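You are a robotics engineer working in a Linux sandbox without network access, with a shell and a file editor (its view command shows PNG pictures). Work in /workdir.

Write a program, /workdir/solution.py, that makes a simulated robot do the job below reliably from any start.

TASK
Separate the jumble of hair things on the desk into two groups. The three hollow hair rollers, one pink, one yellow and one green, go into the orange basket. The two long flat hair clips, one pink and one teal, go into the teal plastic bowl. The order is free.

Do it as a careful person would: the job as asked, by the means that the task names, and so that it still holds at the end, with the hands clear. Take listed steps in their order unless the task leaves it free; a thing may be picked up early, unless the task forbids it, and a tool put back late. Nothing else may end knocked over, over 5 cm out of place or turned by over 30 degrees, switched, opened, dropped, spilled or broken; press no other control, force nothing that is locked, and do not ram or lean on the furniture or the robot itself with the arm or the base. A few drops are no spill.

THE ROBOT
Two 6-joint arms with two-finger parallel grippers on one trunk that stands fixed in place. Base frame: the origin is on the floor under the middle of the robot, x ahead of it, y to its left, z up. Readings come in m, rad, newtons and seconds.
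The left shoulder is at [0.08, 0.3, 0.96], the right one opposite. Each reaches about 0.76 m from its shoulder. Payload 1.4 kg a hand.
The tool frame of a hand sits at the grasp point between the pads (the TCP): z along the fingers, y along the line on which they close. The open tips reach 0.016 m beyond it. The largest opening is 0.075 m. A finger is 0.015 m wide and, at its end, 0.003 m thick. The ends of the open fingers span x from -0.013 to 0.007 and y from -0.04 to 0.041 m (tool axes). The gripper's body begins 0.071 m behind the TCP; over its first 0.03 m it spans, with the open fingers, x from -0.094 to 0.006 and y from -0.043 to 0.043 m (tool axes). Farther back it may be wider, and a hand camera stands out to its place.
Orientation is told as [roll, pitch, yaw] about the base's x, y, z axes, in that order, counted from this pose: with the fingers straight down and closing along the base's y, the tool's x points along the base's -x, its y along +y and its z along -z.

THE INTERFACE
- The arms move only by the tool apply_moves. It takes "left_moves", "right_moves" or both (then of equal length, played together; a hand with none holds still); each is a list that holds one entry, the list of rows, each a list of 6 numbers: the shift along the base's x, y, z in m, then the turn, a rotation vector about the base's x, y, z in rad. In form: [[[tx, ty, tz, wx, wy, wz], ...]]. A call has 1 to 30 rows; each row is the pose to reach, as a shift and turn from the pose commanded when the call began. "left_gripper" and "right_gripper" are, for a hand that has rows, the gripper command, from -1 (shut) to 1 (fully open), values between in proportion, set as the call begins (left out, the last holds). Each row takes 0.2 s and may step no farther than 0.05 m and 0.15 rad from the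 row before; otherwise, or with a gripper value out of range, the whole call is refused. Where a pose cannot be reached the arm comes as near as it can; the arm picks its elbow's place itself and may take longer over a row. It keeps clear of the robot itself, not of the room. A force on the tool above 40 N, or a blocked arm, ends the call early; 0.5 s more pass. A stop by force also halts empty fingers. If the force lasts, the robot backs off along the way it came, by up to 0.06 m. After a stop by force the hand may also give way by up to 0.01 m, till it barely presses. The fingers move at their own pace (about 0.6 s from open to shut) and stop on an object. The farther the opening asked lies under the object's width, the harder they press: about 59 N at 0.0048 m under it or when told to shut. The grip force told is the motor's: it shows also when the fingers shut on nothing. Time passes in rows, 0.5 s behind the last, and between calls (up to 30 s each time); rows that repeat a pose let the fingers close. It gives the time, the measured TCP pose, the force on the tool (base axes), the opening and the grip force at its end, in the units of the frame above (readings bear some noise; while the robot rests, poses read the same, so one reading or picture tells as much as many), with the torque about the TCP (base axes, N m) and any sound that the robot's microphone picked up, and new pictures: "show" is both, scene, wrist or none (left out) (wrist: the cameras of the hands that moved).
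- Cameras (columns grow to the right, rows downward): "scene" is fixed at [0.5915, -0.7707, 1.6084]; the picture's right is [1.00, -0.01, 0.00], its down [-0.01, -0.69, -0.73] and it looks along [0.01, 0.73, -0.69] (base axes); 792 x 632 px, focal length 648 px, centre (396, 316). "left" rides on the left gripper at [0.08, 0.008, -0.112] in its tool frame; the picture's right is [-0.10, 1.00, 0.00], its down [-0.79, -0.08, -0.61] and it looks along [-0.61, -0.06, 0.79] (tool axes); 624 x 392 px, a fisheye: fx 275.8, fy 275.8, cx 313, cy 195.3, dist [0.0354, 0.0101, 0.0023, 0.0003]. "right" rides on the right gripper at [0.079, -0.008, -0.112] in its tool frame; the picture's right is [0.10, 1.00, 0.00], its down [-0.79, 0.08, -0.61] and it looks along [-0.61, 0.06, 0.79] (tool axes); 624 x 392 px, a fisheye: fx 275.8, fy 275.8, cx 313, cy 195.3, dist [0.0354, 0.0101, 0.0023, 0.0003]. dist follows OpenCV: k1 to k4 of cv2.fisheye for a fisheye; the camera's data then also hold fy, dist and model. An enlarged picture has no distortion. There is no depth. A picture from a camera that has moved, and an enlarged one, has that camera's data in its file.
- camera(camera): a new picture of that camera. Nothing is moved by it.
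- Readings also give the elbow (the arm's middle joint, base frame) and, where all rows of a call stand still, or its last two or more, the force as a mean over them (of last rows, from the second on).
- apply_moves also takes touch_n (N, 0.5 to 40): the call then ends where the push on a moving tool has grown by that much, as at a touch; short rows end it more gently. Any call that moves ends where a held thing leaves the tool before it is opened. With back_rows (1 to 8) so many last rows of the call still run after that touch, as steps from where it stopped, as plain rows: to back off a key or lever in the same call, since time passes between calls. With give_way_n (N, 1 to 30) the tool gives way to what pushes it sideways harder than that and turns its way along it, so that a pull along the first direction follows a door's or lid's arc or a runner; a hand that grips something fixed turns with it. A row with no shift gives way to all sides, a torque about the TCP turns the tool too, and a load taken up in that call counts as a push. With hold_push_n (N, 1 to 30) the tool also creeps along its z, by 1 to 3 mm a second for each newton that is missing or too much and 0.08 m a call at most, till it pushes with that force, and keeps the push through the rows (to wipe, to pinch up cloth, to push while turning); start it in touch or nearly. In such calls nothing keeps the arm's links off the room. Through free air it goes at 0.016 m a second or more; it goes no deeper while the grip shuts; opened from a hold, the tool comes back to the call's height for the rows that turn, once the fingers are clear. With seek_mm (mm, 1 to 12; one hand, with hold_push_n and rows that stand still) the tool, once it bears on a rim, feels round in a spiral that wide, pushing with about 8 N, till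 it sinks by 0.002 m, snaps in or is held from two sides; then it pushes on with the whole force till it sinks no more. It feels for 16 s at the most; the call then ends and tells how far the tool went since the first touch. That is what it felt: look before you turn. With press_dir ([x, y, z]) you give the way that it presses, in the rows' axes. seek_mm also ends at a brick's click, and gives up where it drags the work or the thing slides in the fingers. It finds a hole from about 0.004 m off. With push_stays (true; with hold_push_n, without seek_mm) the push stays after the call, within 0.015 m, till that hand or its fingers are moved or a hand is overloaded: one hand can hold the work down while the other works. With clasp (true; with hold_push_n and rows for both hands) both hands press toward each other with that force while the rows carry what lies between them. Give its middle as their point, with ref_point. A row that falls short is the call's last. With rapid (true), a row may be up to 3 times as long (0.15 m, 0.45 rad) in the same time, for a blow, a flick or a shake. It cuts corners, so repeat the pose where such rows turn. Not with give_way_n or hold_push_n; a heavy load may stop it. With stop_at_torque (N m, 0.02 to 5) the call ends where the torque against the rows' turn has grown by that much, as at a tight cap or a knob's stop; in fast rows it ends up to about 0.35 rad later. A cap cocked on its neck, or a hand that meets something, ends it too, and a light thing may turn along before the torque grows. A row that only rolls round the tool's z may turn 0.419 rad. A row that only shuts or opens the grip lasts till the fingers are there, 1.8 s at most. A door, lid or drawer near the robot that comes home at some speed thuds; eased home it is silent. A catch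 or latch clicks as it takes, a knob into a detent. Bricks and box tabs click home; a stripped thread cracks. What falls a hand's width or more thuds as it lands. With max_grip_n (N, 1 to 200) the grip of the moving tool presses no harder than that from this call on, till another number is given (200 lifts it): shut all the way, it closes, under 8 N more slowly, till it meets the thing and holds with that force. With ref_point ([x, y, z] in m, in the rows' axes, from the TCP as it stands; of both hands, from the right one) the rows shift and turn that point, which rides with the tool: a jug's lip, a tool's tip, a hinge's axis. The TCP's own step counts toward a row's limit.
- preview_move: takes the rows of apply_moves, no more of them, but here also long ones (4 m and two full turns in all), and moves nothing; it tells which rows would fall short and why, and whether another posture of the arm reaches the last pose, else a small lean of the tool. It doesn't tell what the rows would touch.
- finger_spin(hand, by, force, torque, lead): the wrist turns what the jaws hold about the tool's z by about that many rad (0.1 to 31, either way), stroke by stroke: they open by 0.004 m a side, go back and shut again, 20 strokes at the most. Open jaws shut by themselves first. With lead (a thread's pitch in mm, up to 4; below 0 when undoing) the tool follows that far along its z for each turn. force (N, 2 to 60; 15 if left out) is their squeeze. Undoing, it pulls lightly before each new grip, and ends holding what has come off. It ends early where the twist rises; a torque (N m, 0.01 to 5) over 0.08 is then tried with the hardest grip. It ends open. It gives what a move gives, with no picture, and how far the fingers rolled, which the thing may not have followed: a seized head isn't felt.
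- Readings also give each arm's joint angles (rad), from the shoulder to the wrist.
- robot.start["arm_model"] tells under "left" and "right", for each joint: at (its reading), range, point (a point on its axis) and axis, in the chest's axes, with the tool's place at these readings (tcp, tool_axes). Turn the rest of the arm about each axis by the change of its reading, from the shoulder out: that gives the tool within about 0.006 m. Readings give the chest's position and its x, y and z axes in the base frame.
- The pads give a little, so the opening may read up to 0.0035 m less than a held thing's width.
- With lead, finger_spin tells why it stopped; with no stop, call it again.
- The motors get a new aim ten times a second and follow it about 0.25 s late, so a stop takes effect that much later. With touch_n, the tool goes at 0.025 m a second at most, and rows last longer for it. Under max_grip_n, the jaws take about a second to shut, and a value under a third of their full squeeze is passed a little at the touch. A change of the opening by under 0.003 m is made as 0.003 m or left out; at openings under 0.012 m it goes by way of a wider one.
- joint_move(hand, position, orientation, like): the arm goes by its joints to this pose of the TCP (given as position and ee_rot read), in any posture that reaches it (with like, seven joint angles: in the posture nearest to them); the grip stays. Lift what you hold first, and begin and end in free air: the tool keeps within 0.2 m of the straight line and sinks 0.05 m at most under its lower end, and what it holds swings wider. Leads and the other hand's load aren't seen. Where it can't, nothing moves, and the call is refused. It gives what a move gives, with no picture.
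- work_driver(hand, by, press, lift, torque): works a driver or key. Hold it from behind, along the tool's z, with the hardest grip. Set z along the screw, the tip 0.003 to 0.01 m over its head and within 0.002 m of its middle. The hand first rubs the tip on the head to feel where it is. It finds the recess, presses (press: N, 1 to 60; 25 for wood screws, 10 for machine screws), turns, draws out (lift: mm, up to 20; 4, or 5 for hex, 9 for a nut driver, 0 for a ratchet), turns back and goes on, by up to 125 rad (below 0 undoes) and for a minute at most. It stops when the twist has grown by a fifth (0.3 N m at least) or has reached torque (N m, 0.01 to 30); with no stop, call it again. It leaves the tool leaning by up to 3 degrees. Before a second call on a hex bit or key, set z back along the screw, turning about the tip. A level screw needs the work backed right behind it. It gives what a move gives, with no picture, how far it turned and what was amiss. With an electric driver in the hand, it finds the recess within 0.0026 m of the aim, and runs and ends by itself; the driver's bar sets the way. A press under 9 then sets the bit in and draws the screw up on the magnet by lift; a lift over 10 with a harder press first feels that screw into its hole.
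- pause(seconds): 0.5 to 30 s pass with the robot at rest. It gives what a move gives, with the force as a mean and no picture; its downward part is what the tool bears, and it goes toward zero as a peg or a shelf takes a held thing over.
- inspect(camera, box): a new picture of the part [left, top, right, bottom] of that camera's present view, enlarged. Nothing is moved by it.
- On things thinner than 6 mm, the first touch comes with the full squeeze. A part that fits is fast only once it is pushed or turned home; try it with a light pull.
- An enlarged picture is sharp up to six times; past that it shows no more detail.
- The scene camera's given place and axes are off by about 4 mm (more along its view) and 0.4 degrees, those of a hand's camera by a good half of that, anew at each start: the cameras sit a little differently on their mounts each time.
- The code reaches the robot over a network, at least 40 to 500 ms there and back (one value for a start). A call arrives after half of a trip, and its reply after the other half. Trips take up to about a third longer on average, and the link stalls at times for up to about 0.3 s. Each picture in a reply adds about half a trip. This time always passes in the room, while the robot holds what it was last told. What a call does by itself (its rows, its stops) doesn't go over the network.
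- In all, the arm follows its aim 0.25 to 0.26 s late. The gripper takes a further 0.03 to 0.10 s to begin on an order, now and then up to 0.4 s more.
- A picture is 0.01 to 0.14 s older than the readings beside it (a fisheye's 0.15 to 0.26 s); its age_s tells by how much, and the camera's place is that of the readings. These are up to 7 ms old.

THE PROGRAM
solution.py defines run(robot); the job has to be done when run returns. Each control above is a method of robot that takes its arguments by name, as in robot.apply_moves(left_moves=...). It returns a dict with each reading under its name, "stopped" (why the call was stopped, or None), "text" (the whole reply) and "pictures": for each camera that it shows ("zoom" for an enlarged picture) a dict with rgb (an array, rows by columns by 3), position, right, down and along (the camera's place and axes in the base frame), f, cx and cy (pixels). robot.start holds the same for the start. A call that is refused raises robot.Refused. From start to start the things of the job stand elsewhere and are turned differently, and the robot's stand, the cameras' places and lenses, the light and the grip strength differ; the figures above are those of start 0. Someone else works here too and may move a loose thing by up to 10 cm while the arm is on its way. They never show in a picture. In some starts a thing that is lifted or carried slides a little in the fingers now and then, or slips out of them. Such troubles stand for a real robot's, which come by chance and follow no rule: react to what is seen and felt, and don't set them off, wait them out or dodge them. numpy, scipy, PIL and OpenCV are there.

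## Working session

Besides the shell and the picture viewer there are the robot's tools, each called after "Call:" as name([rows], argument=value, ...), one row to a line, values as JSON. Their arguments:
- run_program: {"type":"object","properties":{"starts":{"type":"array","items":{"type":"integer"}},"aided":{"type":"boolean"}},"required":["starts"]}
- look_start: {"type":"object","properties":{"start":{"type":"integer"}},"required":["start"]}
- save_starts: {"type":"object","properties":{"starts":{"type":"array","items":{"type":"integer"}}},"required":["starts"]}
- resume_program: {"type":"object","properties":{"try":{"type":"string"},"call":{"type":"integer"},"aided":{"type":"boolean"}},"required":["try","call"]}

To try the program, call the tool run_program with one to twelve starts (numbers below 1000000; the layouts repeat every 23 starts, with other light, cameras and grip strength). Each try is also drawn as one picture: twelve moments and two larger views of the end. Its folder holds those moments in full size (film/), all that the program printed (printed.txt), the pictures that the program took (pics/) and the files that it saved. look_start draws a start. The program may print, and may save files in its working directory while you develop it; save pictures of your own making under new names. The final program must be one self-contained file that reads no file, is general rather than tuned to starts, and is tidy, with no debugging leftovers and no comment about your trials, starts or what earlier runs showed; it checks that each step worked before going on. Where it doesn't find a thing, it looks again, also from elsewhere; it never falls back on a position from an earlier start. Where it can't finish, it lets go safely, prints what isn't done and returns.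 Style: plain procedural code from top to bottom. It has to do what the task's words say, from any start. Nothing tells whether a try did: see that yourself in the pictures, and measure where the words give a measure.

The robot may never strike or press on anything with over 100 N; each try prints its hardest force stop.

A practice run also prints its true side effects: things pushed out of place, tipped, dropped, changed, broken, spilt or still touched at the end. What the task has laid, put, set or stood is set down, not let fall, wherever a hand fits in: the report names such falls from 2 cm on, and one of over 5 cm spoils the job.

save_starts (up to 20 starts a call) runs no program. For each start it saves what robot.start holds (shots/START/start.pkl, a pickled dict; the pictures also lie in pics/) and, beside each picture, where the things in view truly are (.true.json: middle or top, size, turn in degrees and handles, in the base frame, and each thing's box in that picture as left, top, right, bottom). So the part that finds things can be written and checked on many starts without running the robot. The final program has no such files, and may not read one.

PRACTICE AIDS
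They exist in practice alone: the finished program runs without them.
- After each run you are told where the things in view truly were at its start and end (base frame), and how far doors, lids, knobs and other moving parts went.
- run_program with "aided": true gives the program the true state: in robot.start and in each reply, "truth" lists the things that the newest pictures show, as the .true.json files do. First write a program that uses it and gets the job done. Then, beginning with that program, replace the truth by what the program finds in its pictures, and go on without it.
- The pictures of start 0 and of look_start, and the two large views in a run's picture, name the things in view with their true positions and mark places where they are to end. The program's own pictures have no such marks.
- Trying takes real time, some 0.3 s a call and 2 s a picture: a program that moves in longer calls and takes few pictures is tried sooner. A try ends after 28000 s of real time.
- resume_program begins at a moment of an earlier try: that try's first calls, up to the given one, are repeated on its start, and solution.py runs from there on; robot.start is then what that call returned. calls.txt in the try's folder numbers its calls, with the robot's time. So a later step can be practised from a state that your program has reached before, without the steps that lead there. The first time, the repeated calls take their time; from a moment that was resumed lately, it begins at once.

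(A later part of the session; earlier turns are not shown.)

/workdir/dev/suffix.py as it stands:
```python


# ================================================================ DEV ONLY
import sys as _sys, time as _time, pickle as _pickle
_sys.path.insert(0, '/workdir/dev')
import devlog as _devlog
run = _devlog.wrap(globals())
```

```bash
cd /workdir && ls -la . src dev && cat build.sh && wc -l src/*.py && cat src/a_model.py
```

```text
.:
total 96
drwxr-xr-x  8 agent agent  4096 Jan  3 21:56 .
drwxr-xr-x 22 root  root   4096 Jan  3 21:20 ..
-rwxr-xr-x  1 agent agent   239 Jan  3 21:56 build.sh
drwxr-xr-x  3 agent agent  4096 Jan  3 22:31 dev
drwxr-xr-x  2 agent agent  4096 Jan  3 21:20 pics
drwxr-xr-x 12 agent agent  4096 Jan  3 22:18 runs
drwxr-xr-x 42 agent agent  4096 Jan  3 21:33 shots
-rw-r--r--  1 agent agent 59160 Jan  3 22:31 solution.py
drwxr-xr-x  2 agent agent  4096 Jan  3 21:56 src
drwxr-xr-x  3 agent agent  4096 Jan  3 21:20 start0

dev:
total 2652
drwxr-xr-x 3 agent agent    4096 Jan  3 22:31 .
drwxr-xr-x 8 agent agent    4096 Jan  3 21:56 ..
drwxr-xr-x 2 agent agent    4096 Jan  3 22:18 __pycache__
-rw-r--r-- 1 agent agent    5007 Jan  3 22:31 devlog.py
-rw-r--r-- 1 agent agent     425 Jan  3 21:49 ed.py
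-rw-r--r-- 1 agent agent     859 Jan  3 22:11 ev.py
-rw-r--r-- 1 agent agent    2188 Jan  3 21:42 fitcam.py
-rw-r--r-- 1 agent agent    2356 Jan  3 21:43 fitj.py
-rw-r--r-- 1 agent agent     774 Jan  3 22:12 fric.py
-rw-r--r-- 1 agent agent    2547 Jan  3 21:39 kin.py
-rw-r--r-- 1 agent agent     732 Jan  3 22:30 lg.py
-rw-r--r-- 1 agent agent 1690000 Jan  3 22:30 m1.png
-rw-r--r-- 1 agent agent  908491 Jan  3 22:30 m2.png
-rw-r--r-- 1 agent agent     794 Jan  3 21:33 mont.py
-rw-r--r-- 1 agent agent    2411 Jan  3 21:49 o1.txt
-rw-r--r-- 1 agent agent    2449 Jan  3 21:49 o2.txt
-rw-r--r-- 1 agent agent    1867 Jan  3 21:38 ov.py
-rw-r--r-- 1 agent agent    2832 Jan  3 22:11 rp.py
-rw-r--r-- 1 agent agent    2578 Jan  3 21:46 shape.py
-rwxr-xr-x 1 agent agent     399 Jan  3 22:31 sm.sh
-rw-r--r-- 1 agent agent     222 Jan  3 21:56 suffix.py
-rw-r--r-- 1 agent agent     568 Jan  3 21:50 t_log.py
-rw-r--r-- 1 agent agent     612 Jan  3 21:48 t_mask.py
-rw-r--r-- 1 agent agent    1938 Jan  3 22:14 t_opt.py
-rw-r--r-- 1 agent agent    2549 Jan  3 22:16 t_plan.py
-rw-r--r-- 1 agent agent    1109 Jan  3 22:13 t_rel.py
-rw-r--r-- 1 agent agent    1707 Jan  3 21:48 t_scene.py
-rw-r--r-- 1 agent agent     409 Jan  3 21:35 tr.py
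-rw-r--r-- 1 agent agent    3440 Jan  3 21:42 vis.py

src:
total 72
drwxr-xr-x 2 agent agent  4096 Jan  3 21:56 .
drwxr-xr-x 8 agent agent  4096 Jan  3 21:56 ..
-rw-r--r-- 1 agent agent 15004 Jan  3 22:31 a_model.py
-rw-r--r-- 1 agent agent 20938 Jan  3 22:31 b_see.py
-rw-r--r-- 1 agent agent 11467 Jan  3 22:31 c_plan.py
-rw-r--r-- 1 agent agent 11529 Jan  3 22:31 d_act.py
#!/bin/bash
cd /workdir; cat src/a_model.py src/b_see.py src/c_plan.py src/d_act.py > solution.py
[ "$1" = dev ] && cat dev/suffix.py >> solution.py
python3 -c "import ast;ast.parse(open('/workdir/solution.py').read())"; wc -l solution.py
  286 src/a_model.py
  381 src/b_see.py
  204 src/c_plan.py
  255 src/d_act.py
 1126 total
"""Sort the hair rollers into the orange basket and the hair clips into the teal bowl.

The things are found by colour and outline. One Kalman filter holds their poses together with the
errors of the cameras and of the arms' readings, so each look also calibrates the hand that looks.
Grasps, releases and paths are searched against a model of the hand and of what is on the desk.
Lengths are in m and angles in rad; a pose is a pair (position, rotation matrix).
"""
import cv2
import numpy as np
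from scipy.spatial.transform import Rotation

DESK = 0.843
DESK_AREA = np.array([[0.36, -0.68], [0.83, 0.68]])
HANDS = ("left", "right")
UP = np.array([0.0, 0.0, 1.0])
FINGERS_DOWN = np.diag([-1.0, 1.0, -1.0])
LOOKOUTS = [(0.45, 0.27, 1.07, 0.44), (0.54, 0.25, 1.08, 0.7), (0.46, 0.11, 1.08, 0.5)]  # x, y, z, tilt
STILL = [[[0.0] * 6]]
FULL_GAP = 0.075
GRIP_N = 20
LET_GO = 0.012  # how much wider than a thing the fingers open to release it
LIFT = 0.6  # the share of the way of approach that a gripped thing is first lifted along

# Sections of a finger in the tool frame: z, least x, greatest x, thickness.
FINGER = [(0.0145, -0.006, 0.006, 0.003), (0.003, -0.013, 0.007, 0.004), (-0.013, -0.026, 0.008, 0.007),
          (-0.028, -0.043, 0.008, 0.015), (-0.045, -0.075, 0.009, 0.024), (-0.058, -0.09, 0.009, 0.026)]
# Balls (x, y, z, radius) in the tool frame: the gripper's plate, its motor, the camera's rod, the camera.
HAND_BODY = np.array(
    [(x, y, -0.073, 0.015) for x in (-0.081, -0.056, -0.031, -0.006) for y in (-0.035, -0.012, 0.012, 0.035)]
    + [(-0.044, 0, z, 0.031) for z in (-0.1, -0.125, -0.15, -0.175)] + [(-0.085, 0, -0.097, 0.015)]
    + [(x, 0, -0.119, 0.008) for x in np.arange(-0.008, 0.07, 0.015)]
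    + [(0.088, y, -0.121, 0.018) for y in (-0.009, 0.009)])


# ---------------------------------------------------------------- the things

def lathe(profile, count=36):
    """Corners of a body of revolution with the given (radius, height) profile."""
    turn = np.arange(count) * 2 * np.pi / count
    return np.concatenate([np.c_[r * np.cos(turn), r * np.sin(turn), np.full(count, z)] for r, z in profile])


def prism(profile, width):
    """Corners of a prism with the given (x, z) profile."""
    return np.array([(x, y, z) for x, z in profile for y in (-width / 2, width / 2)])


def describe_things():
    """Each thing's colour and shape: convex parts for the cameras, balls and walls for the planner.

    Rollers and clips have their origin in the middle and their length along x; the rest stand on their origin.
    """
    things = {
        "basket": dict(kind="container", colour="orange",
                       parts=[lathe([(0.134, 0.1045), (0.132, 0.107), (0.125, 0.1)], 48),
                              lathe([(0.126, 0.1), (0.107, 0.024), (0.096, 0.008), (0.08, 0.0)])],
                       wall=np.array([(0, 0.003), (0.078, 0.003), (0.094, 0.011), (0.104, 0.026),
                                      (0.123, 0.106), (0.135, 0.106)])),
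        "bowl": dict(kind="container", colour="teal",
                     parts=[lathe([(0.0645, 0.059), (0.048, 0.0)]),
                            prism([(0.06, 0.051), (0.06, 0.056), (0.0995, 0.056), (0.0995, 0.051)], 0.026)],
                     wall=np.array([(0, 0.003), (0.046, 0.003), (0.062, 0.059), (0.0645, 0.059)])),
        "pin box": dict(kind="box", colour="blue",
                        parts=[prism([(-0.065, 0), (-0.065, 0.17), (0.065, 0.17), (0.065, 0)], 0.03)]),
    }
    for thing in things.values():
        thing.update(goal=None, rests=np.eye(3)[None])
    for colour, width in (("pink", 0.036), ("green", 0.04), ("yellow", 0.03)):
        rings = lathe([(width / 2 - 0.004, z) for z in (-0.0275, 0, 0.0275)], 8)[:, ::-1]
        things[colour + " roller"] = dict(
            kind="roller", colour=colour, goal="basket", width=width, balls=np.c_[rings, np.full(24, 0.004)],
            parts=[lathe([(width / 2, -0.031), (width / 2, 0.031)], 16)[:, ::-1]],
            rests=Rotation.from_euler("y", [[-np.pi / 2], [0]]).as_matrix())
    for colour in ("pink", "teal"):
        balls = [(x, y, z, 0.003) for y in (-0.0035, 0.0035) for x, z in
                 [(x, -0.004) for x in np.linspace(-0.047, 0.047, 7)] + [(0, 0.001), (0.024, 0.004), (0.047, 0.011)]]
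        things[colour + " clip"] = dict(
            kind="clip", colour=colour, goal="bowl", width=0.013, balls=np.array(balls),
            parts=[prism([(-0.05, -0.007), (-0.05, -0.003), (-0.022, 0.0025), (0.02, 0.006), (0.02, -0.007)], 0.013),
                   prism([(0, -0.007), (0, -0.004), (0.05, -0.004), (0.05, -0.007)], 0.013),
                   prism([(0.015, -0.003), (0.015, 0.0047), (0.05, 0.014), (0.05, 0.011)], 0.013)],
            rests=Rotation.from_euler("x", [[0], [np.pi / 2], [-np.pi / 2]]).as_matrix())
    for thing in things.values():
        # "where" is None (not found), "desk", "goal", or the hand that holds it.
        thing.update(corners=np.concatenate(thing["parts"]), blocks=[p for p in thing["parts"] if len(p) <= 10],
                     where=None, pose=None, seen=False, best_score=0, handled=False, tries=0)
        thing["area"] = np.ptp(thing["corners"], axis=0)[:2].prod()
    return things


# ---------------------------------------------------------------- the arms

def turned(rotvec):
    return Rotation.from_rotvec(rotvec).as_matrix()


def turn_between(first, second):
    return Rotation.from_matrix(second @ np.swapaxes(first, -1, -2)).as_rotvec()


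def placed(points, position, rotation):
    """Points of a body at one pose or at each of a batch of poses."""
    return position[..., None, :] + points @ np.swapaxes(rotation, -1, -2)


def read_pose(reading, hand):
    return (np.array(reading[hand + "_position"]),
            Rotation.from_euler("xyz", reading[hand + "_ee_rot"]).as_matrix() @ FINGERS_DOWN)


def picture_pose(picture):
    axes = np.column_stack([picture["right"], picture["down"], picture["along"]])
    return np.array(picture["position"]), Rotation.from_matrix(axes).as_matrix()


def describe_arm(start, hand):
    """Link lengths, joint limits and the camera's mount, from what the robot tells of itself."""
    model, chest = start["arm_model"][hand], np.array(start["chest position"])
    point, roll_axis = np.array(model["point"]) + chest, np.array(model["axis"][6])
    wrist = point[6] + roll_axis * ((point[5] - point[6]) @ roll_axis)
    upper, fore = point[3] - point[1], point[4] - point[3]
    straight = model["at"][3] - np.arccos(upper @ fore / np.linalg.norm(upper) / np.linalg.norm(fore))
    limits = np.delete(model["range"], 2, axis=0) + [0.07, -0.07]
    limits[0], limits[2, 0], limits[4] = (-1.3, 1.3), straight + 0.28, (-1.2, 1.2)
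    position, rotation = read_pose(start, hand)
    eye, axes = picture_pose(start["pictures"][hand])
    return dict(base=np.r_[point[0, :2], point[1, 2]], shoulder=np.linalg.norm((point[1] - point[0])[:2]),
                upper=np.linalg.norm(upper), fore=np.linalg.norm(fore), link=np.linalg.norm(wrist - point[4]),
                wrist=np.array(model["tool_axes"]) @ (wrist - chest - model["tcp"]), straight=straight,
                limits=limits, mount=((eye - position) @ rotation, rotation.T @ axes))


def arm_points(arm, joints):
    """Shoulder, elbow, forearm's end and wrist for joints (swing, shoulder, elbow, pitch, yaw, roll)."""
    swing, lift, elbow, pitch = np.moveaxis(joints[..., :4], -1, 0)
    slope = np.stack([np.full_like(lift, np.pi / 2), lift, lift + elbow - arm["straight"], lift + elbow + pitch], -1)
    length = np.array([arm["shoulder"], arm["upper"], arm["fore"], arm["link"]])
    out, up = np.cumsum(length * np.sin(slope), -1), np.cumsum(length * np.cos(slope), -1)
    return arm["base"] + np.stack([out * np.cos(swing)[..., None], out * np.sin(swing)[..., None], up], -1)


def forward(arm, joints):
    flat = joints.reshape(-1, 6)
    rotation = (Rotation.from_euler("ZY", np.c_[flat[:, 0], flat[:, 1:4].sum(1)]).as_matrix()
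                @ Rotation.from_euler("XZ", -flat[:, 4:]).as_matrix()).reshape(joints.shape[:-1] + (3, 3))
    return arm_points(arm, joints)[..., 3, :] - rotation @ arm["wrist"], rotation


def inverse(arm, position, rotation):
    """Joints for a tool pose; the elbow comes out straight where the pose is too far away."""
    wrist = position + rotation @ arm["wrist"] - arm["base"]
    swing = np.arctan2(wrist[..., 1], wrist[..., 0])
    out = np.stack([np.cos(swing), np.sin(swing), np.zeros_like(swing)], -1)
    along = rotation[..., 2]
    slope = np.arctan2((along * out).sum(-1), along[..., 2]) % (2 * np.pi)
    yaw = np.arcsin(np.clip((along * np.cross(UP, out)).sum(-1), -1, 1))
    across = out * np.cos(slope)[..., None] - UP * np.sin(slope)[..., None]
    roll = np.arctan2((rotation[..., 1] * across).sum(-1), (rotation[..., 0] * across).sum(-1))
    reach = (wrist * out).sum(-1) - arm["shoulder"] - arm["link"] * np.sin(slope)
    rise = wrist[..., 2] - arm["link"] * np.cos(slope)
    upper, fore = arm["upper"], arm["fore"]
    bend = np.arccos(np.clip((reach ** 2 + rise ** 2 - upper ** 2 - fore ** 2) / (2 * upper * fore), -1, 1))
    lift = np.arctan2(reach, rise) - np.arctan2(fore * np.sin(bend), upper + fore * np.cos(bend))
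    elbow = bend + arm["straight"]
    return np.stack([swing, lift, elbow, slope - lift - elbow, yaw, roll], -1)


def hand_balls(gap):
    """Balls that fill the hand, in the tool frame, with the fingers that far apart."""
    fingers = [(x, side * (gap + thick) / 2, z, thick / 2) for side in (-1, 1) for z, back, front, thick in FINGER
               for x in np.linspace(back + thick / 2, front - thick / 2, 3 if z > 0 else 4)]
    return np.vstack([fingers, HAND_BODY])


def link_balls(arm, joints):
    """Centres and radii of balls that fill the arm from the shoulder to the wrist."""
    shoulder, elbow, end, wrist = np.moveaxis(arm_points(arm, joints), -2, 0)
    side = np.stack([-np.sin(joints[..., 0]), np.cos(joints[..., 0]), np.zeros(joints.shape[:-1])], -1)
    motor = np.cross((wrist - end) / arm["link"], side)
    centres = ([wrist + 0.05 * motor, wrist + 0.075 * motor, (wrist + end) / 2 + 0.04 * motor]
               + [a + t * (b - a) for a, b in ((end, elbow), (elbow, shoulder)) for t in np.arange(6) / 6])
    return np.stack(centres, -2), np.full(len(centres), 0.042)


# ---------------------------------------------------------------- what is believed

def new_world(robot):
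    """The things, the arms and the filter, whose state is the errors of all that is given or believed."""
    things = describe_things()
    # Scene camera: shift, turn. Arm: joint offsets, base shift, camera shift, camera turn. Thing: shift, turn.
    spreads = {"scene": [0.006] * 3 + [0.008] * 3}
    drifts = {"scene": [0.0002] * 6}
    for hand in HANDS:
        spreads[hand] = [0.015, 0.025, 0.025, 0.04, 0.03, 0.05] + [0.01] * 3 + [0.002] * 3 + [0.004] * 3
        drifts[hand] = [0.001] * 3 + [0.003] * 3 + [0.001] * 3 + [0] * 6
    for name in things:
        spreads[name], drifts[name] = [0.01] * 6, [0.0007, 0.0007, 0, 0, 0, 0.01]
    ends = np.cumsum([len(spread) for spread in spreads.values()])
    world = dict(robot=robot, things=things, arms={hand: describe_arm(robot.start, hand) for hand in HANDS},
                 scene=picture_pose(robot.start["pictures"]["scene"]), random=np.random.default_rng(0),
                 slots={name: np.arange(end - len(spreads[name]), end) for name, end in zip(spreads, ends)},
                 state=np.zeros(ends[-1]), cov=np.diag(np.concatenate(list(spreads.values())) ** 2),
                 drift=np.concatenate(list(drifts.values())))
    note_reading(world, robot.start)
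    return world


def note_reading(world, reading):
    for hand, arm in world["arms"].items():
        arm.update(joints=inverse(arm, *read_pose(reading, hand)), gap=reading[hand + "_finger_gap"],
                   force=np.array(reading[hand + "_ft_force"]))


def errors(world, name):
    return world["state"][world["slots"][name]]


def true_joints(world, hand):
    return world["arms"][hand]["joints"] + errors(world, hand)[:6]


def true_arm(world, hand):
    """The arm as calibrated. Its joints are the read ones plus their offsets."""
    arm, error = world["arms"][hand], errors(world, hand)
    limits = arm["limits"] + error[:6, None]
    limits[2, 0] = max(limits[2, 0], arm["straight"] + 0.2)
    return dict(arm, base=arm["base"] + error[6:9], limits=limits)


def hand_pose(world, hand):
    return forward(true_arm(world, hand), true_joints(world, hand))


def camera_pose(world, camera):
    error = errors(world, camera)
    if camera == "scene":
        return world["scene"][0] + error[:3], turned(error[3:]) @ world["scene"][1]
    (position, rotation), (eye, axes) = hand_pose(world, camera), world["arms"][camera]["mount"]
    return position + rotation @ (eye + error[9:12]), rotation @ turned(error[12:]) @ axes


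def own_pose(world, name):
    """A thing's pose in the base frame or, while it is held, in the tool frame."""
    (position, rotation), error = world["things"][name]["pose"], errors(world, name)
    return position + error[:3], turned(error[3:]) @ rotation


def thing_pose(world, name):
    position, rotation = own_pose(world, name)
    if world["things"][name]["where"] not in HANDS:
        return position, rotation
    tcp, tool = hand_pose(world, world["things"][name]["where"])
    return tcp + tool @ position, tool @ rotation


def set_thing(world, name, where, pose):
    """Start a thing's estimate afresh, loose in the ways in which it can move there."""
    spread = [0.0015, 0.0005, 0.0015, 0.01, 0.04, 0.01] if where in HANDS else [0.008, 0.008, 0.0005, 0.01, 0.01, 0.15]
    slots = world["slots"][name]
    world["things"][name].update(where=where, pose=pose)
    world["state"][slots] = world["cov"][slots, :] = world["cov"][:, slots] = 0
    world["cov"][slots, slots] = np.square(spread)


def known(world):
    return [name for name, thing in world["things"].items() if thing["where"]]


def held_by(world, hand):
    return next((name for name, thing in world["things"].items() if thing["where"] == hand), None)


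def minimise(world, cost, pool, step, bounds=(-np.inf, np.inf), rounds=16, parents=24):
    """Let the best of a pool of parameter vectors descend by shrinking random steps; gives the winner and its cost."""
    value, random = cost(pool), world["random"]
    for size, keep in zip(np.geomspace(1.3, 0.2, rounds), np.geomspace(parents, 1, rounds).astype(int)):
        pool = pool[np.argsort(value)[:keep]]
        broods = (len(pool), 8 * parents // len(pool))
        jumps = random.normal(size=broods + pool.shape[1:]) * random.uniform(0, size, broods + (1,)) * step
        jumps[:, 0] = 0
        young = np.clip(pool[:, None] + jumps, *bounds)
        values = cost(np.vstack(young)).reshape(broods)
        pool, value = young[np.arange(len(pool)), values.argmin(1)], values.min(1)
    return pool[value.argmin()], value.min()
```

```bash
cd /workdir && cat src/b_see.py
```

```text
# ---------------------------------------------------------------- seeing

def lens_scale(picture, angle):
    return 1 + sum(k * angle ** (2 * n + 2) for n, k in enumerate(picture["dist"]))


def project(picture, pose, points):
    """Pixels of points, for a camera at that pose."""
    seen = (points - pose[0]) @ pose[1]
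    if picture.get("model") == "fisheye":
        radius = np.hypot(seen[..., 0], seen[..., 1]) + 1e-12
        angle = np.arctan2(radius, seen[..., 2])
        scale = angle * lens_scale(picture, angle) / radius
    else:
        scale = 1 / np.maximum(seen[..., 2], 0.02)
    return seen[..., :2] * (picture["f"] * scale)[..., None] + [picture["cx"], picture["cy"]]


def rays(picture, pixels):
    """Unit directions through pixels, in the camera's axes."""
    flat = (pixels - [picture["cx"], picture["cy"]]) / picture["f"]
    radius = np.linalg.norm(flat, axis=-1, keepdims=True) + 1e-12
    angle = np.arctan(radius)
    if picture.get("model") == "fisheye":
        for _ in range(8):
            angle = radius / lens_scale(picture, angle)
    return np.concatenate([flat / radius * np.sin(angle), np.cos(angle)], -1)


def grown(mask, pixels):
    return cv2.dilate(mask.astype(np.uint8), np.ones((2 * pixels + 1,) * 2, np.uint8)) > 0


def colour_masks(rgb):
    """A mask for each colour, ending where the colour has fallen to half its strength nearby."""
    smooth = cv2.GaussianBlur(np.asarray(rgb, np.float32) / 255, (0, 0), 0.7)
    hue, saturation, value = cv2.split(cv2.cvtColor(smooth, cv2.COLOR_RGB2HSV))
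    chroma = saturation * value
    warm = (hue > 20) & (hue < 63) & (saturation > 0.3) & (chroma > 0.22)
    plain = warm & (saturation > 0.7) & (value < 0.95)
    orange_hue = np.clip(np.median(hue[plain]), 26, 35) if plain.sum() > 300 else 31
    masks = {
        "orange": warm,
        # Highlights turn orange toward yellow, but they also make it paler.
        "yellow": warm & (hue > orange_hue + 7 + 30 * np.maximum(0.78 - saturation, 0)),
        "green": (hue > 72) & (hue < 155) & (saturation > 0.18) & (chroma > 0.05),
        "teal": (hue > 160) & (hue < 196) & (saturation > 0.25) & (chroma > 0.12),
        "blue": (hue > 200) & (hue < 228) & (saturation > 0.35) & (chroma > 0.14),
        "pink": (hue > 303) & (hue < 352) & (saturation > 0.18) & (chroma > 0.15),
    }
    for colour, mask in masks.items():
        strongest = cv2.dilate(np.where(mask, chroma, 0), np.ones((5, 5), np.uint8))
        masks[colour] = mask & (chroma > 0.5 * strongest)
    return masks


def robot_mask(world, camera, picture):
    """Where the robot itself, or the edge of the lens, hides the desk."""
    pose = camera_pose(world, camera)
    mask = np.ones(picture["rgb"].shape[:2], np.uint8)
    mask[1:-1, 1:-1] = 0
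    for hand in HANDS:
        gap = world["arms"][hand]["gap"]
        if hand == camera:
            blocks = [[(x, side * (gap / 2 + y), z) for z, back, front, thick in FINGER[n:n + 2]
                       for x in (back, front) for y in (0, thick)] for side in (-1, 1) for n in range(5)]
            blocks += [[(x, y + dy, z) for x in (-0.09, 0.009) for dy in (0, 0.022) for z in (-0.058, -0.14)]
                       for y in np.arange(-3, 3) * 0.022]
            for block in blocks:
                pixels = project(picture, pose, placed(np.array(block), *hand_pose(world, hand)))
                cv2.fillConvexPoly(mask, cv2.convexHull(pixels.astype(np.int32)), 1)
            rows, columns = np.indices(mask.shape)
            mask[np.hypot(columns - picture["cx"], rows - picture["cy"]) > 1.12 * picture["f"]] = 1
            continue
        centres, radii = link_balls(true_arm(world, hand), true_joints(world, hand))
        balls = hand_balls(gap)
        centres, radii = np.vstack([centres, placed(balls[:, :3], *hand_pose(world, hand))]), np.r_[radii, balls[:, 3]]
        sizes = picture["f"] * (radii + 0.008) / np.linalg.norm(centres - pose[0], axis=1)
        for (column, row), size in zip(project(picture, pose, centres), sizes):
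            cv2.circle(mask, (int(column), int(row)), int(size) + 1, 1, -1)
    return grown(mask, 2 if camera == "scene" else 5)


def new_view(world, camera, picture):
    """A picture with its colour masks, their filled patches and the patches' edges (pixels, rays, outward ways)."""
    view = dict(camera=camera, picture=picture, masks=colour_masks(picture["rgb"]), patches={}, edges={},
                blind=robot_mask(world, camera, picture))
    for colour, mask in view["masks"].items():
        closed = cv2.morphologyEx(mask.astype(np.uint8), cv2.MORPH_CLOSE, np.ones((5, 5), np.uint8))
        contours = [c for c in cv2.findContours(closed, cv2.RETR_EXTERNAL, cv2.CHAIN_APPROX_NONE)[0]
                    if cv2.contourArea(c) > 12]
        filled = cv2.drawContours(np.zeros_like(closed), contours, -1, 1, -1)
        view["patches"][colour] = filled > 0
        pixels = np.concatenate([c[::2, 0] for c in contours] + [np.zeros((0, 2), int)])
        pixels = pixels[~view["blind"][pixels[:, 1], pixels[:, 0]]]
        slope = np.stack(np.gradient(cv2.GaussianBlur(filled.astype(np.float32), (0, 0), 1.2))[::-1], -1)
        outward = -slope[pixels[:, 1], pixels[:, 0]]
        outward /= np.linalg.norm(outward, axis=1, keepdims=True) + 1e-9
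        edge = rays(picture, pixels + 0.5 + 0.4 * outward)
        beyond = rays(picture, pixels + 0.5 + 1.4 * outward) - edge
        view["edges"][colour] = pixels, edge, beyond / (np.linalg.norm(beyond, axis=1, keepdims=True) + 1e-12)
    return view


def silhouette(world, view, name, parts=None):
    mask = np.zeros(view["blind"].shape, np.uint8)
    camera, pose = camera_pose(world, view["camera"]), thing_pose(world, name)
    for part in parts or world["things"][name]["parts"]:
        points = placed(part, *pose)
        points = points[(points - camera[0]) @ camera[1][:, 2] > -0.3 * np.linalg.norm(points - camera[0], axis=1)]
        if len(points) > 2:
            cv2.fillConvexPoly(mask, cv2.convexHull(project(view["picture"], camera, points).astype(np.int32)), 1)
    return mask > 0


def mouth(world, view, name):
    return silhouette(world, view, name, [lathe(world["things"][name]["wall"][-2:-1])])


def alike(world, name, other):
    """Whether colour alone cannot be trusted to tell two things apart."""
    colours = {world["things"][name]["colour"], world["things"][other]["colour"]}
    return len(colours) == 1 or colours == {"yellow", "orange"}


def outline_misses(parts, eye, edge, outward, slack):
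    """How far edge rays pass outside a thing's outline (rad), with the outline's normal and distance there."""
    found = []
    for part in parts:
        distance = np.linalg.norm(part - eye, axis=1)
        toward = (part - eye) / distance[:, None]
        middle = toward.mean(0) / np.linalg.norm(toward.mean(0))
        flat = toward @ np.linalg.svd(middle[None])[2][1:].T / np.maximum(toward @ middle, 0.02)[:, None]
        ring = cv2.convexHull(flat.astype(np.float32), returnPoints=False)[:, 0]
        normals = np.cross(toward[ring], toward[np.roll(ring, 1)])
        normals *= -np.sign(normals @ middle)[:, None] / (np.linalg.norm(normals, axis=1, keepdims=True) + 1e-12)
        side = ((edge + slack * outward) @ normals.T).argmax(1)
        first, second = ring[side], ring[side - 1]
        to_first, to_second = (np.linalg.norm(edge - toward[end], axis=1) for end in (first, second))
        depth = (distance[first] * to_second + distance[second] * to_first) / (to_first + to_second + 1e-12)
        found.append(np.c_[(edge * normals[side]).sum(1), normals[side], depth, (edge @ normals.T).max(1)])
    found = np.array(found)
    found = found[found[..., 5].argmin(0), np.arange(len(edge))]
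    return found[:, 0], found[:, 1:4], found[:, 4]


def sensitivity(world, pose_of, name, owners):
    """A pose, and its motion (shift at the base's origin, turn) for each entry of the filter's state."""
    position, rotation = pose_of(world, name)
    motion = np.zeros((6, len(world["state"])))
    for slot in np.concatenate([world["slots"][owner] for owner in owners if owner in world["slots"]]):
        world["state"][slot] += 1e-5
        moved, rotated = pose_of(world, name)
        world["state"][slot] -= 1e-5
        turn = (rotated @ rotation.T)[[2, 0, 1], [1, 2, 0]]
        motion[:, slot] = np.r_[moved - position - np.cross(turn, position), turn] / 1e-5
    return position, rotation, motion


def usable_edges(world, view):
    """For each thing outside the containers, the edges of its colour that no other thing can have made."""
    eye, things = camera_pose(world, view["camera"])[0], world["things"]
    distance = {name: np.linalg.norm(thing_pose(world, name)[0] - eye)
                for name in known(world) if things[name]["where"] != "goal"}
    cover = {name: grown(silhouette(world, view, name), 3) for name in distance}
    edges = {}
    for name in distance:
        pixels, edge, outward = view["edges"][things[name]["colour"]]
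        keep = np.ones(len(pixels), bool)
        for other in set(distance) - {name}:
            if (distance[other] < distance[name] or things[name]["where"] in HANDS
                    or things[name]["goal"] and alike(world, name, other)):
                keep &= ~cover[other][pixels[:, 1], pixels[:, 0]]
        if keep.any():
            edges[name] = edge[keep], outward[keep]
    return edges


def fit_outlines(world, views):
    """The filter's update: lay the things' outlines on the colour edges, with a gate that narrows."""
    prior, cov = world["state"].copy(), world["cov"]
    prior_weight = np.linalg.inv(cov)
    for step, slack in enumerate(np.geomspace(2.5, 0.02, 12)):
        if step % 4 == 0:
            edges = [usable_edges(world, view) for view in views]
            motions = {name: sensitivity(world, thing_pose, name, (name, world["things"][name]["where"]))[2]
                       for name in known(world)}
        weight, pull = prior_weight.copy(), prior_weight @ (prior - world["state"])
        for view, usable in zip(views, edges):
            eye, axes, camera_motion = sensitivity(world, camera_pose, view["camera"], (view["camera"],))
            for name, (edge, outward) in usable.items():
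                thing, pose = world["things"][name], thing_pose(world, name)
                edge, outward = edge @ axes.T, outward @ axes.T
                parts = [placed(part, *pose) for part in thing["parts"]]
                miss, normal, depth = outline_misses(parts, eye, edge, outward, 0.01 * slack)
                point = eye + edge * depth[:, None]
                slope = np.c_[normal, np.cross(point, normal)] / depth[:, None] @ (camera_motion - motions[name])
                noise = np.hypot(0.6 / view["picture"]["f"], 0.0005 / depth)
                gate = np.maximum(2.5 * noise, slack * np.sqrt((slope @ cov * slope).sum(1)))
                trust = np.maximum(1 - (miss / gate / 2) ** 2, 0) ** 2 * ((normal * outward).sum(1) > 0.7)
                if thing["kind"] == "container":  # their feet lie in deep shade
                    trust *= point[:, 2] > DESK + 0.025
                if thing["where"] in HANDS:  # only an end that sticks out of the fingers' shade tells of a slide
                    tcp, tool = hand_pose(world, thing["where"])
                    trust *= (np.abs(normal @ tool[:, 1]) < 0.7) * (((point - tcp) @ tool)[:, ::2].max(1) > 0.014)
                trust *= 1 / max(3, trust.sum() / 16) / (gate / 2.5) ** 2
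                weight += slope.T @ (slope * trust[:, None])
                pull -= slope.T @ (miss * trust)
        world["state"] += np.linalg.solve(weight, pull)
    world["cov"] = np.linalg.inv(weight)


def evidence(world, views, name, where):
    """For each view a map of what speaks for (1) or against (-1) the thing, in such a place, covering a pixel."""
    things, charts = world["things"], []
    thing = things[name]
    for view in views:
        if where == "goal":
            inside = mouth(world, view, thing["goal"])
            coloured = view["patches"][thing["colour"]] & inside
            against = view["masks"][things[thing["goal"]]["colour"]] & ~grown(coloured | ~inside, 2)
        else:
            coloured, against = view["patches"][thing["colour"]].copy(), ~view["blind"]
            for other in set(known(world)) - {name}:
                cover = grown(silhouette(world, view, other), 2)
                against &= ~cover
                if alike(world, name, other):
                    coloured &= ~cover
                elif other == thing["goal"]:
                    coloured &= ~(cover if thing["handled"] else mouth(world, view, other))
        charts.append(np.where(coloured, 1, -1 * against).astype(np.float32))
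    return charts


def support(world, views, charts, name, positions, rotations):
    """For a batch of poses: how well the colour fills the thing's silhouette and ends there, and how much is in sight.

    Both are summed over the views; one that shows the thing's whole side adds about 1.
    """
    thing = world["things"][name]
    joins = np.cumsum([len(part) for part in thing["parts"]])[:-1]
    score, in_sight = np.zeros(len(positions)), np.zeros(len(positions))
    for view, chart in zip(views, charts):
        camera = camera_pose(world, view["camera"])
        for n, pixels in enumerate(project(view["picture"], camera, placed(thing["corners"], positions, rotations))):
            low, high, offset = pixels.min(0), pixels.max(0), positions[n] - camera[0]
            if np.any(high < 0) or np.any(low > chart.shape[::-1]) or offset @ camera[1][:, 2] < 0:
                continue
            cell = (high - low).max() / 56
            origin = (low + high) / 2 - 40 * cell
            inside = np.zeros((80, 80), np.uint8)
            for part in np.split(((pixels - origin) / cell * 16).astype(np.int32), joins):
                cv2.fillConvexPoly(inside, cv2.convexHull(part), 1, shift=4)
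            around = grown(inside, int(0.22 * np.sqrt(np.count_nonzero(inside)))) & (inside == 0)
            patch = cv2.warpAffine(chart, np.c_[np.eye(2) * cell, origin - 0.5], (80, 80),
                                   flags=cv2.INTER_LINEAR | cv2.WARP_INVERSE_MAP)
            share = (cell * np.linalg.norm(offset) / view["picture"]["f"]) ** 2 / thing["area"]
            gain = share * (patch[inside > 0].sum() - np.maximum(patch[around], 0).sum())
            # A view that speaks against the pose counts less, for something unknown may be in the way.
            weight = 1 if gain > 0 else 0.4
            score[n] += weight * gain
            in_sight[n] += weight * share * np.count_nonzero(patch[inside > 0])
    return score, in_sight


def search(world, views, name, where):
    """The best resting pose for a thing on the desk or in its container, and its support."""
    thing, charts, spots = world["things"][name], evidence(world, views, name, where), []
    size = np.ptp(thing["corners"], axis=0)
    for view, chart in zip(views, charts):
        eye, axes = camera_pose(world, view["camera"])
        _, _, stats, middles = cv2.connectedComponentsWithStats((chart > 0).astype(np.uint8))
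        for area, ray in zip(stats[1:, cv2.CC_STAT_AREA], rays(view["picture"], middles[1:]) @ axes.T):
            depth = (DESK + size[2] / 2 - eye[2]) / min(ray[2], -1e-3)
            spot, share = (eye + depth * ray)[:2], area * (depth / view["picture"]["f"]) ** 2 / thing["area"]
            if share > 0.15 and np.all(spot > DESK_AREA[0] - 0.03) and np.all(spot < DESK_AREA[1] + 0.03):
                spots.append(spot)

    def poses(guess, rest):
        x, y, yaw, lift, slant = guess.T
        rotation = Rotation.from_euler("ZY", np.c_[yaw, slant]).as_matrix() @ thing["rests"][rest]
        return np.c_[x, y, DESK + lift - (rotation[:, 2] @ thing["corners"].T).min(1)], rotation

    def cost(guess, rest):
        # Of two that look alike, the farther one is the image in the mirror.
        likely = 1 if rest == 0 else 0.95 if thing["handled"] else 0.7
        return np.maximum(guess[:, 0] - 0.75, 0) - likely * support(world, views, charts, name, *poses(guess, rest))[0]

    lift, slant = (0.035, 0.6) if where == "goal" and thing["kind"] == "clip" else (0, 0)
    bounds = np.r_[DESK_AREA[0], -7, 0, -slant], np.r_[DESK_AREA[1], 7, lift, slant]
    step = np.array([0.004 + 0.05 * size[0]] * 2 + [0.25, lift / 3, slant / 3])
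    best = None, 0.0
    for spot in spots:
        for rest in range(len(thing["rests"])):
            pool = world["random"].uniform(*bounds, (80, 5))
            pool[:, :2] = np.clip(spot + world["random"].normal(size=(80, 2)) * 1.5 * step[:2], *DESK_AREA)
            # The outline says little about which end is which, so the other way round is tried as well.
            for _ in range(2):
                guess, value = minimise(world, lambda g: cost(g, rest), pool, step, bounds, rounds=7, parents=5)
                if -value > best[1]:
                    best = tuple(part[0] for part in poses(guess[None], rest)), -value
                if -value < max(best[1] - 0.4, 0.15):
                    break
                turns = [np.pi] if thing["goal"] else np.linspace(0, 2 * np.pi, 48)
                pool = np.array([[*guess[:2], (guess[2] + turn) % (2 * np.pi), *guess[3:]] for turn in turns])
    return best


def apart(thing, pose, other):
    """How far two poses of a thing lie apart, taking those that look alike as the same."""
    distances = np.linalg.norm(placed(thing["corners"], *pose)[:, None] - placed(thing["corners"], *other), axis=2)
    return max(distances.min(0).max(), distances.min(1).max())


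def recheck(world, views, name):
    """Test where a thing is believed to be against the best other pose for it. True if the belief changed."""
    thing, score, in_sight = world["things"][name], 0.0, 0.0
    pose = thing_pose(world, name) if thing["where"] else None
    places = ["desk", "goal"] if thing["handled"] and not alike(world, name, thing["goal"]) else ["desk"]
    if thing["where"] in places:
        charts = evidence(world, views, name, thing["where"])
        (score,), (in_sight,) = support(world, views, charts, name, pose[0][None], pose[1][None])
    thing.update(seen=score > max(0.3 * in_sight, 0.1), best_score=max(thing["best_score"], score))
    thing["dbg"] = score, in_sight
    put_away = thing["where"] == "goal"
    if score > (0.05 if put_away else max(0.75 * in_sight, 0.5)):
        return False
    doubted = pose is None or score < (-0.08 if put_away else 0.5 * in_sight - 0.05)
    for where in places if doubted else ["desk"]:
        other, found = search(world, views, name, where)
        if put_away and where == "desk":
            needed = 1.1
        elif doubted:
            needed = 0.45 if where == "desk" else 0.3
        else:
            needed = min(thing["best_score"], 1.1 + 2 * score)
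        if found > max(1.08 * score + 0.04, needed) and (pose is None or apart(thing, pose, other) > 0.012):
            set_thing(world, name, where, other)
            thing.update(seen=True, best_score=found)
            return True
    if thing["where"] == "desk" and thing["goal"] and score < -0.15:
        thing["where"] = None
        return True
    return False


def allow_for_drift(world):
    """Between looks all errors wander a little, and a held thing may sink or swing between the pads."""
    world["cov"] += np.diag(world["drift"] ** 2)
    for hand in HANDS:
        name = held_by(world, hand)
        if name:
            sink = 0.003 * np.r_[hand_pose(world, hand)[1][2] * [1, 0, 1], 0, 0, 0]
            swing = 0.06 * np.r_[np.cross([0, 1, 0], own_pose(world, name)[0]), 0, 1, 0]
            world["cov"][np.ix_(*[world["slots"][name]] * 2)] += np.outer(sink, sink) + np.outer(swing, swing)


def absorb(world, pictures):
    """Bring the beliefs up to date with new pictures; gives the things whose belief had to be replaced."""
    allow_for_drift(world)
    things, state, cov = world["things"], world["state"].copy(), world["cov"].copy()
    views = [new_view(world, camera, picture) for camera, picture in pictures.items()]
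    fit_outlines(world, views)
    changed = []
    for name, thing in things.items():
        before = thing_pose(world, name)[0] if thing["where"] else None
        if thing["where"] in HANDS or not recheck(world, views, name):
            continue
        changed.append(name)
        for rider in things:
            if things[rider]["goal"] == name and things[rider]["where"] == "goal":
                position, rotation = thing_pose(world, rider)
                set_thing(world, rider, "goal", (position + thing_pose(world, name)[0] - before, rotation))
    if changed:
        world.update(state=state, cov=cov)
        for name in changed:
            set_thing(world, name, things[name]["where"], things[name]["pose"])
        fit_outlines(world, views)
    return changed
```

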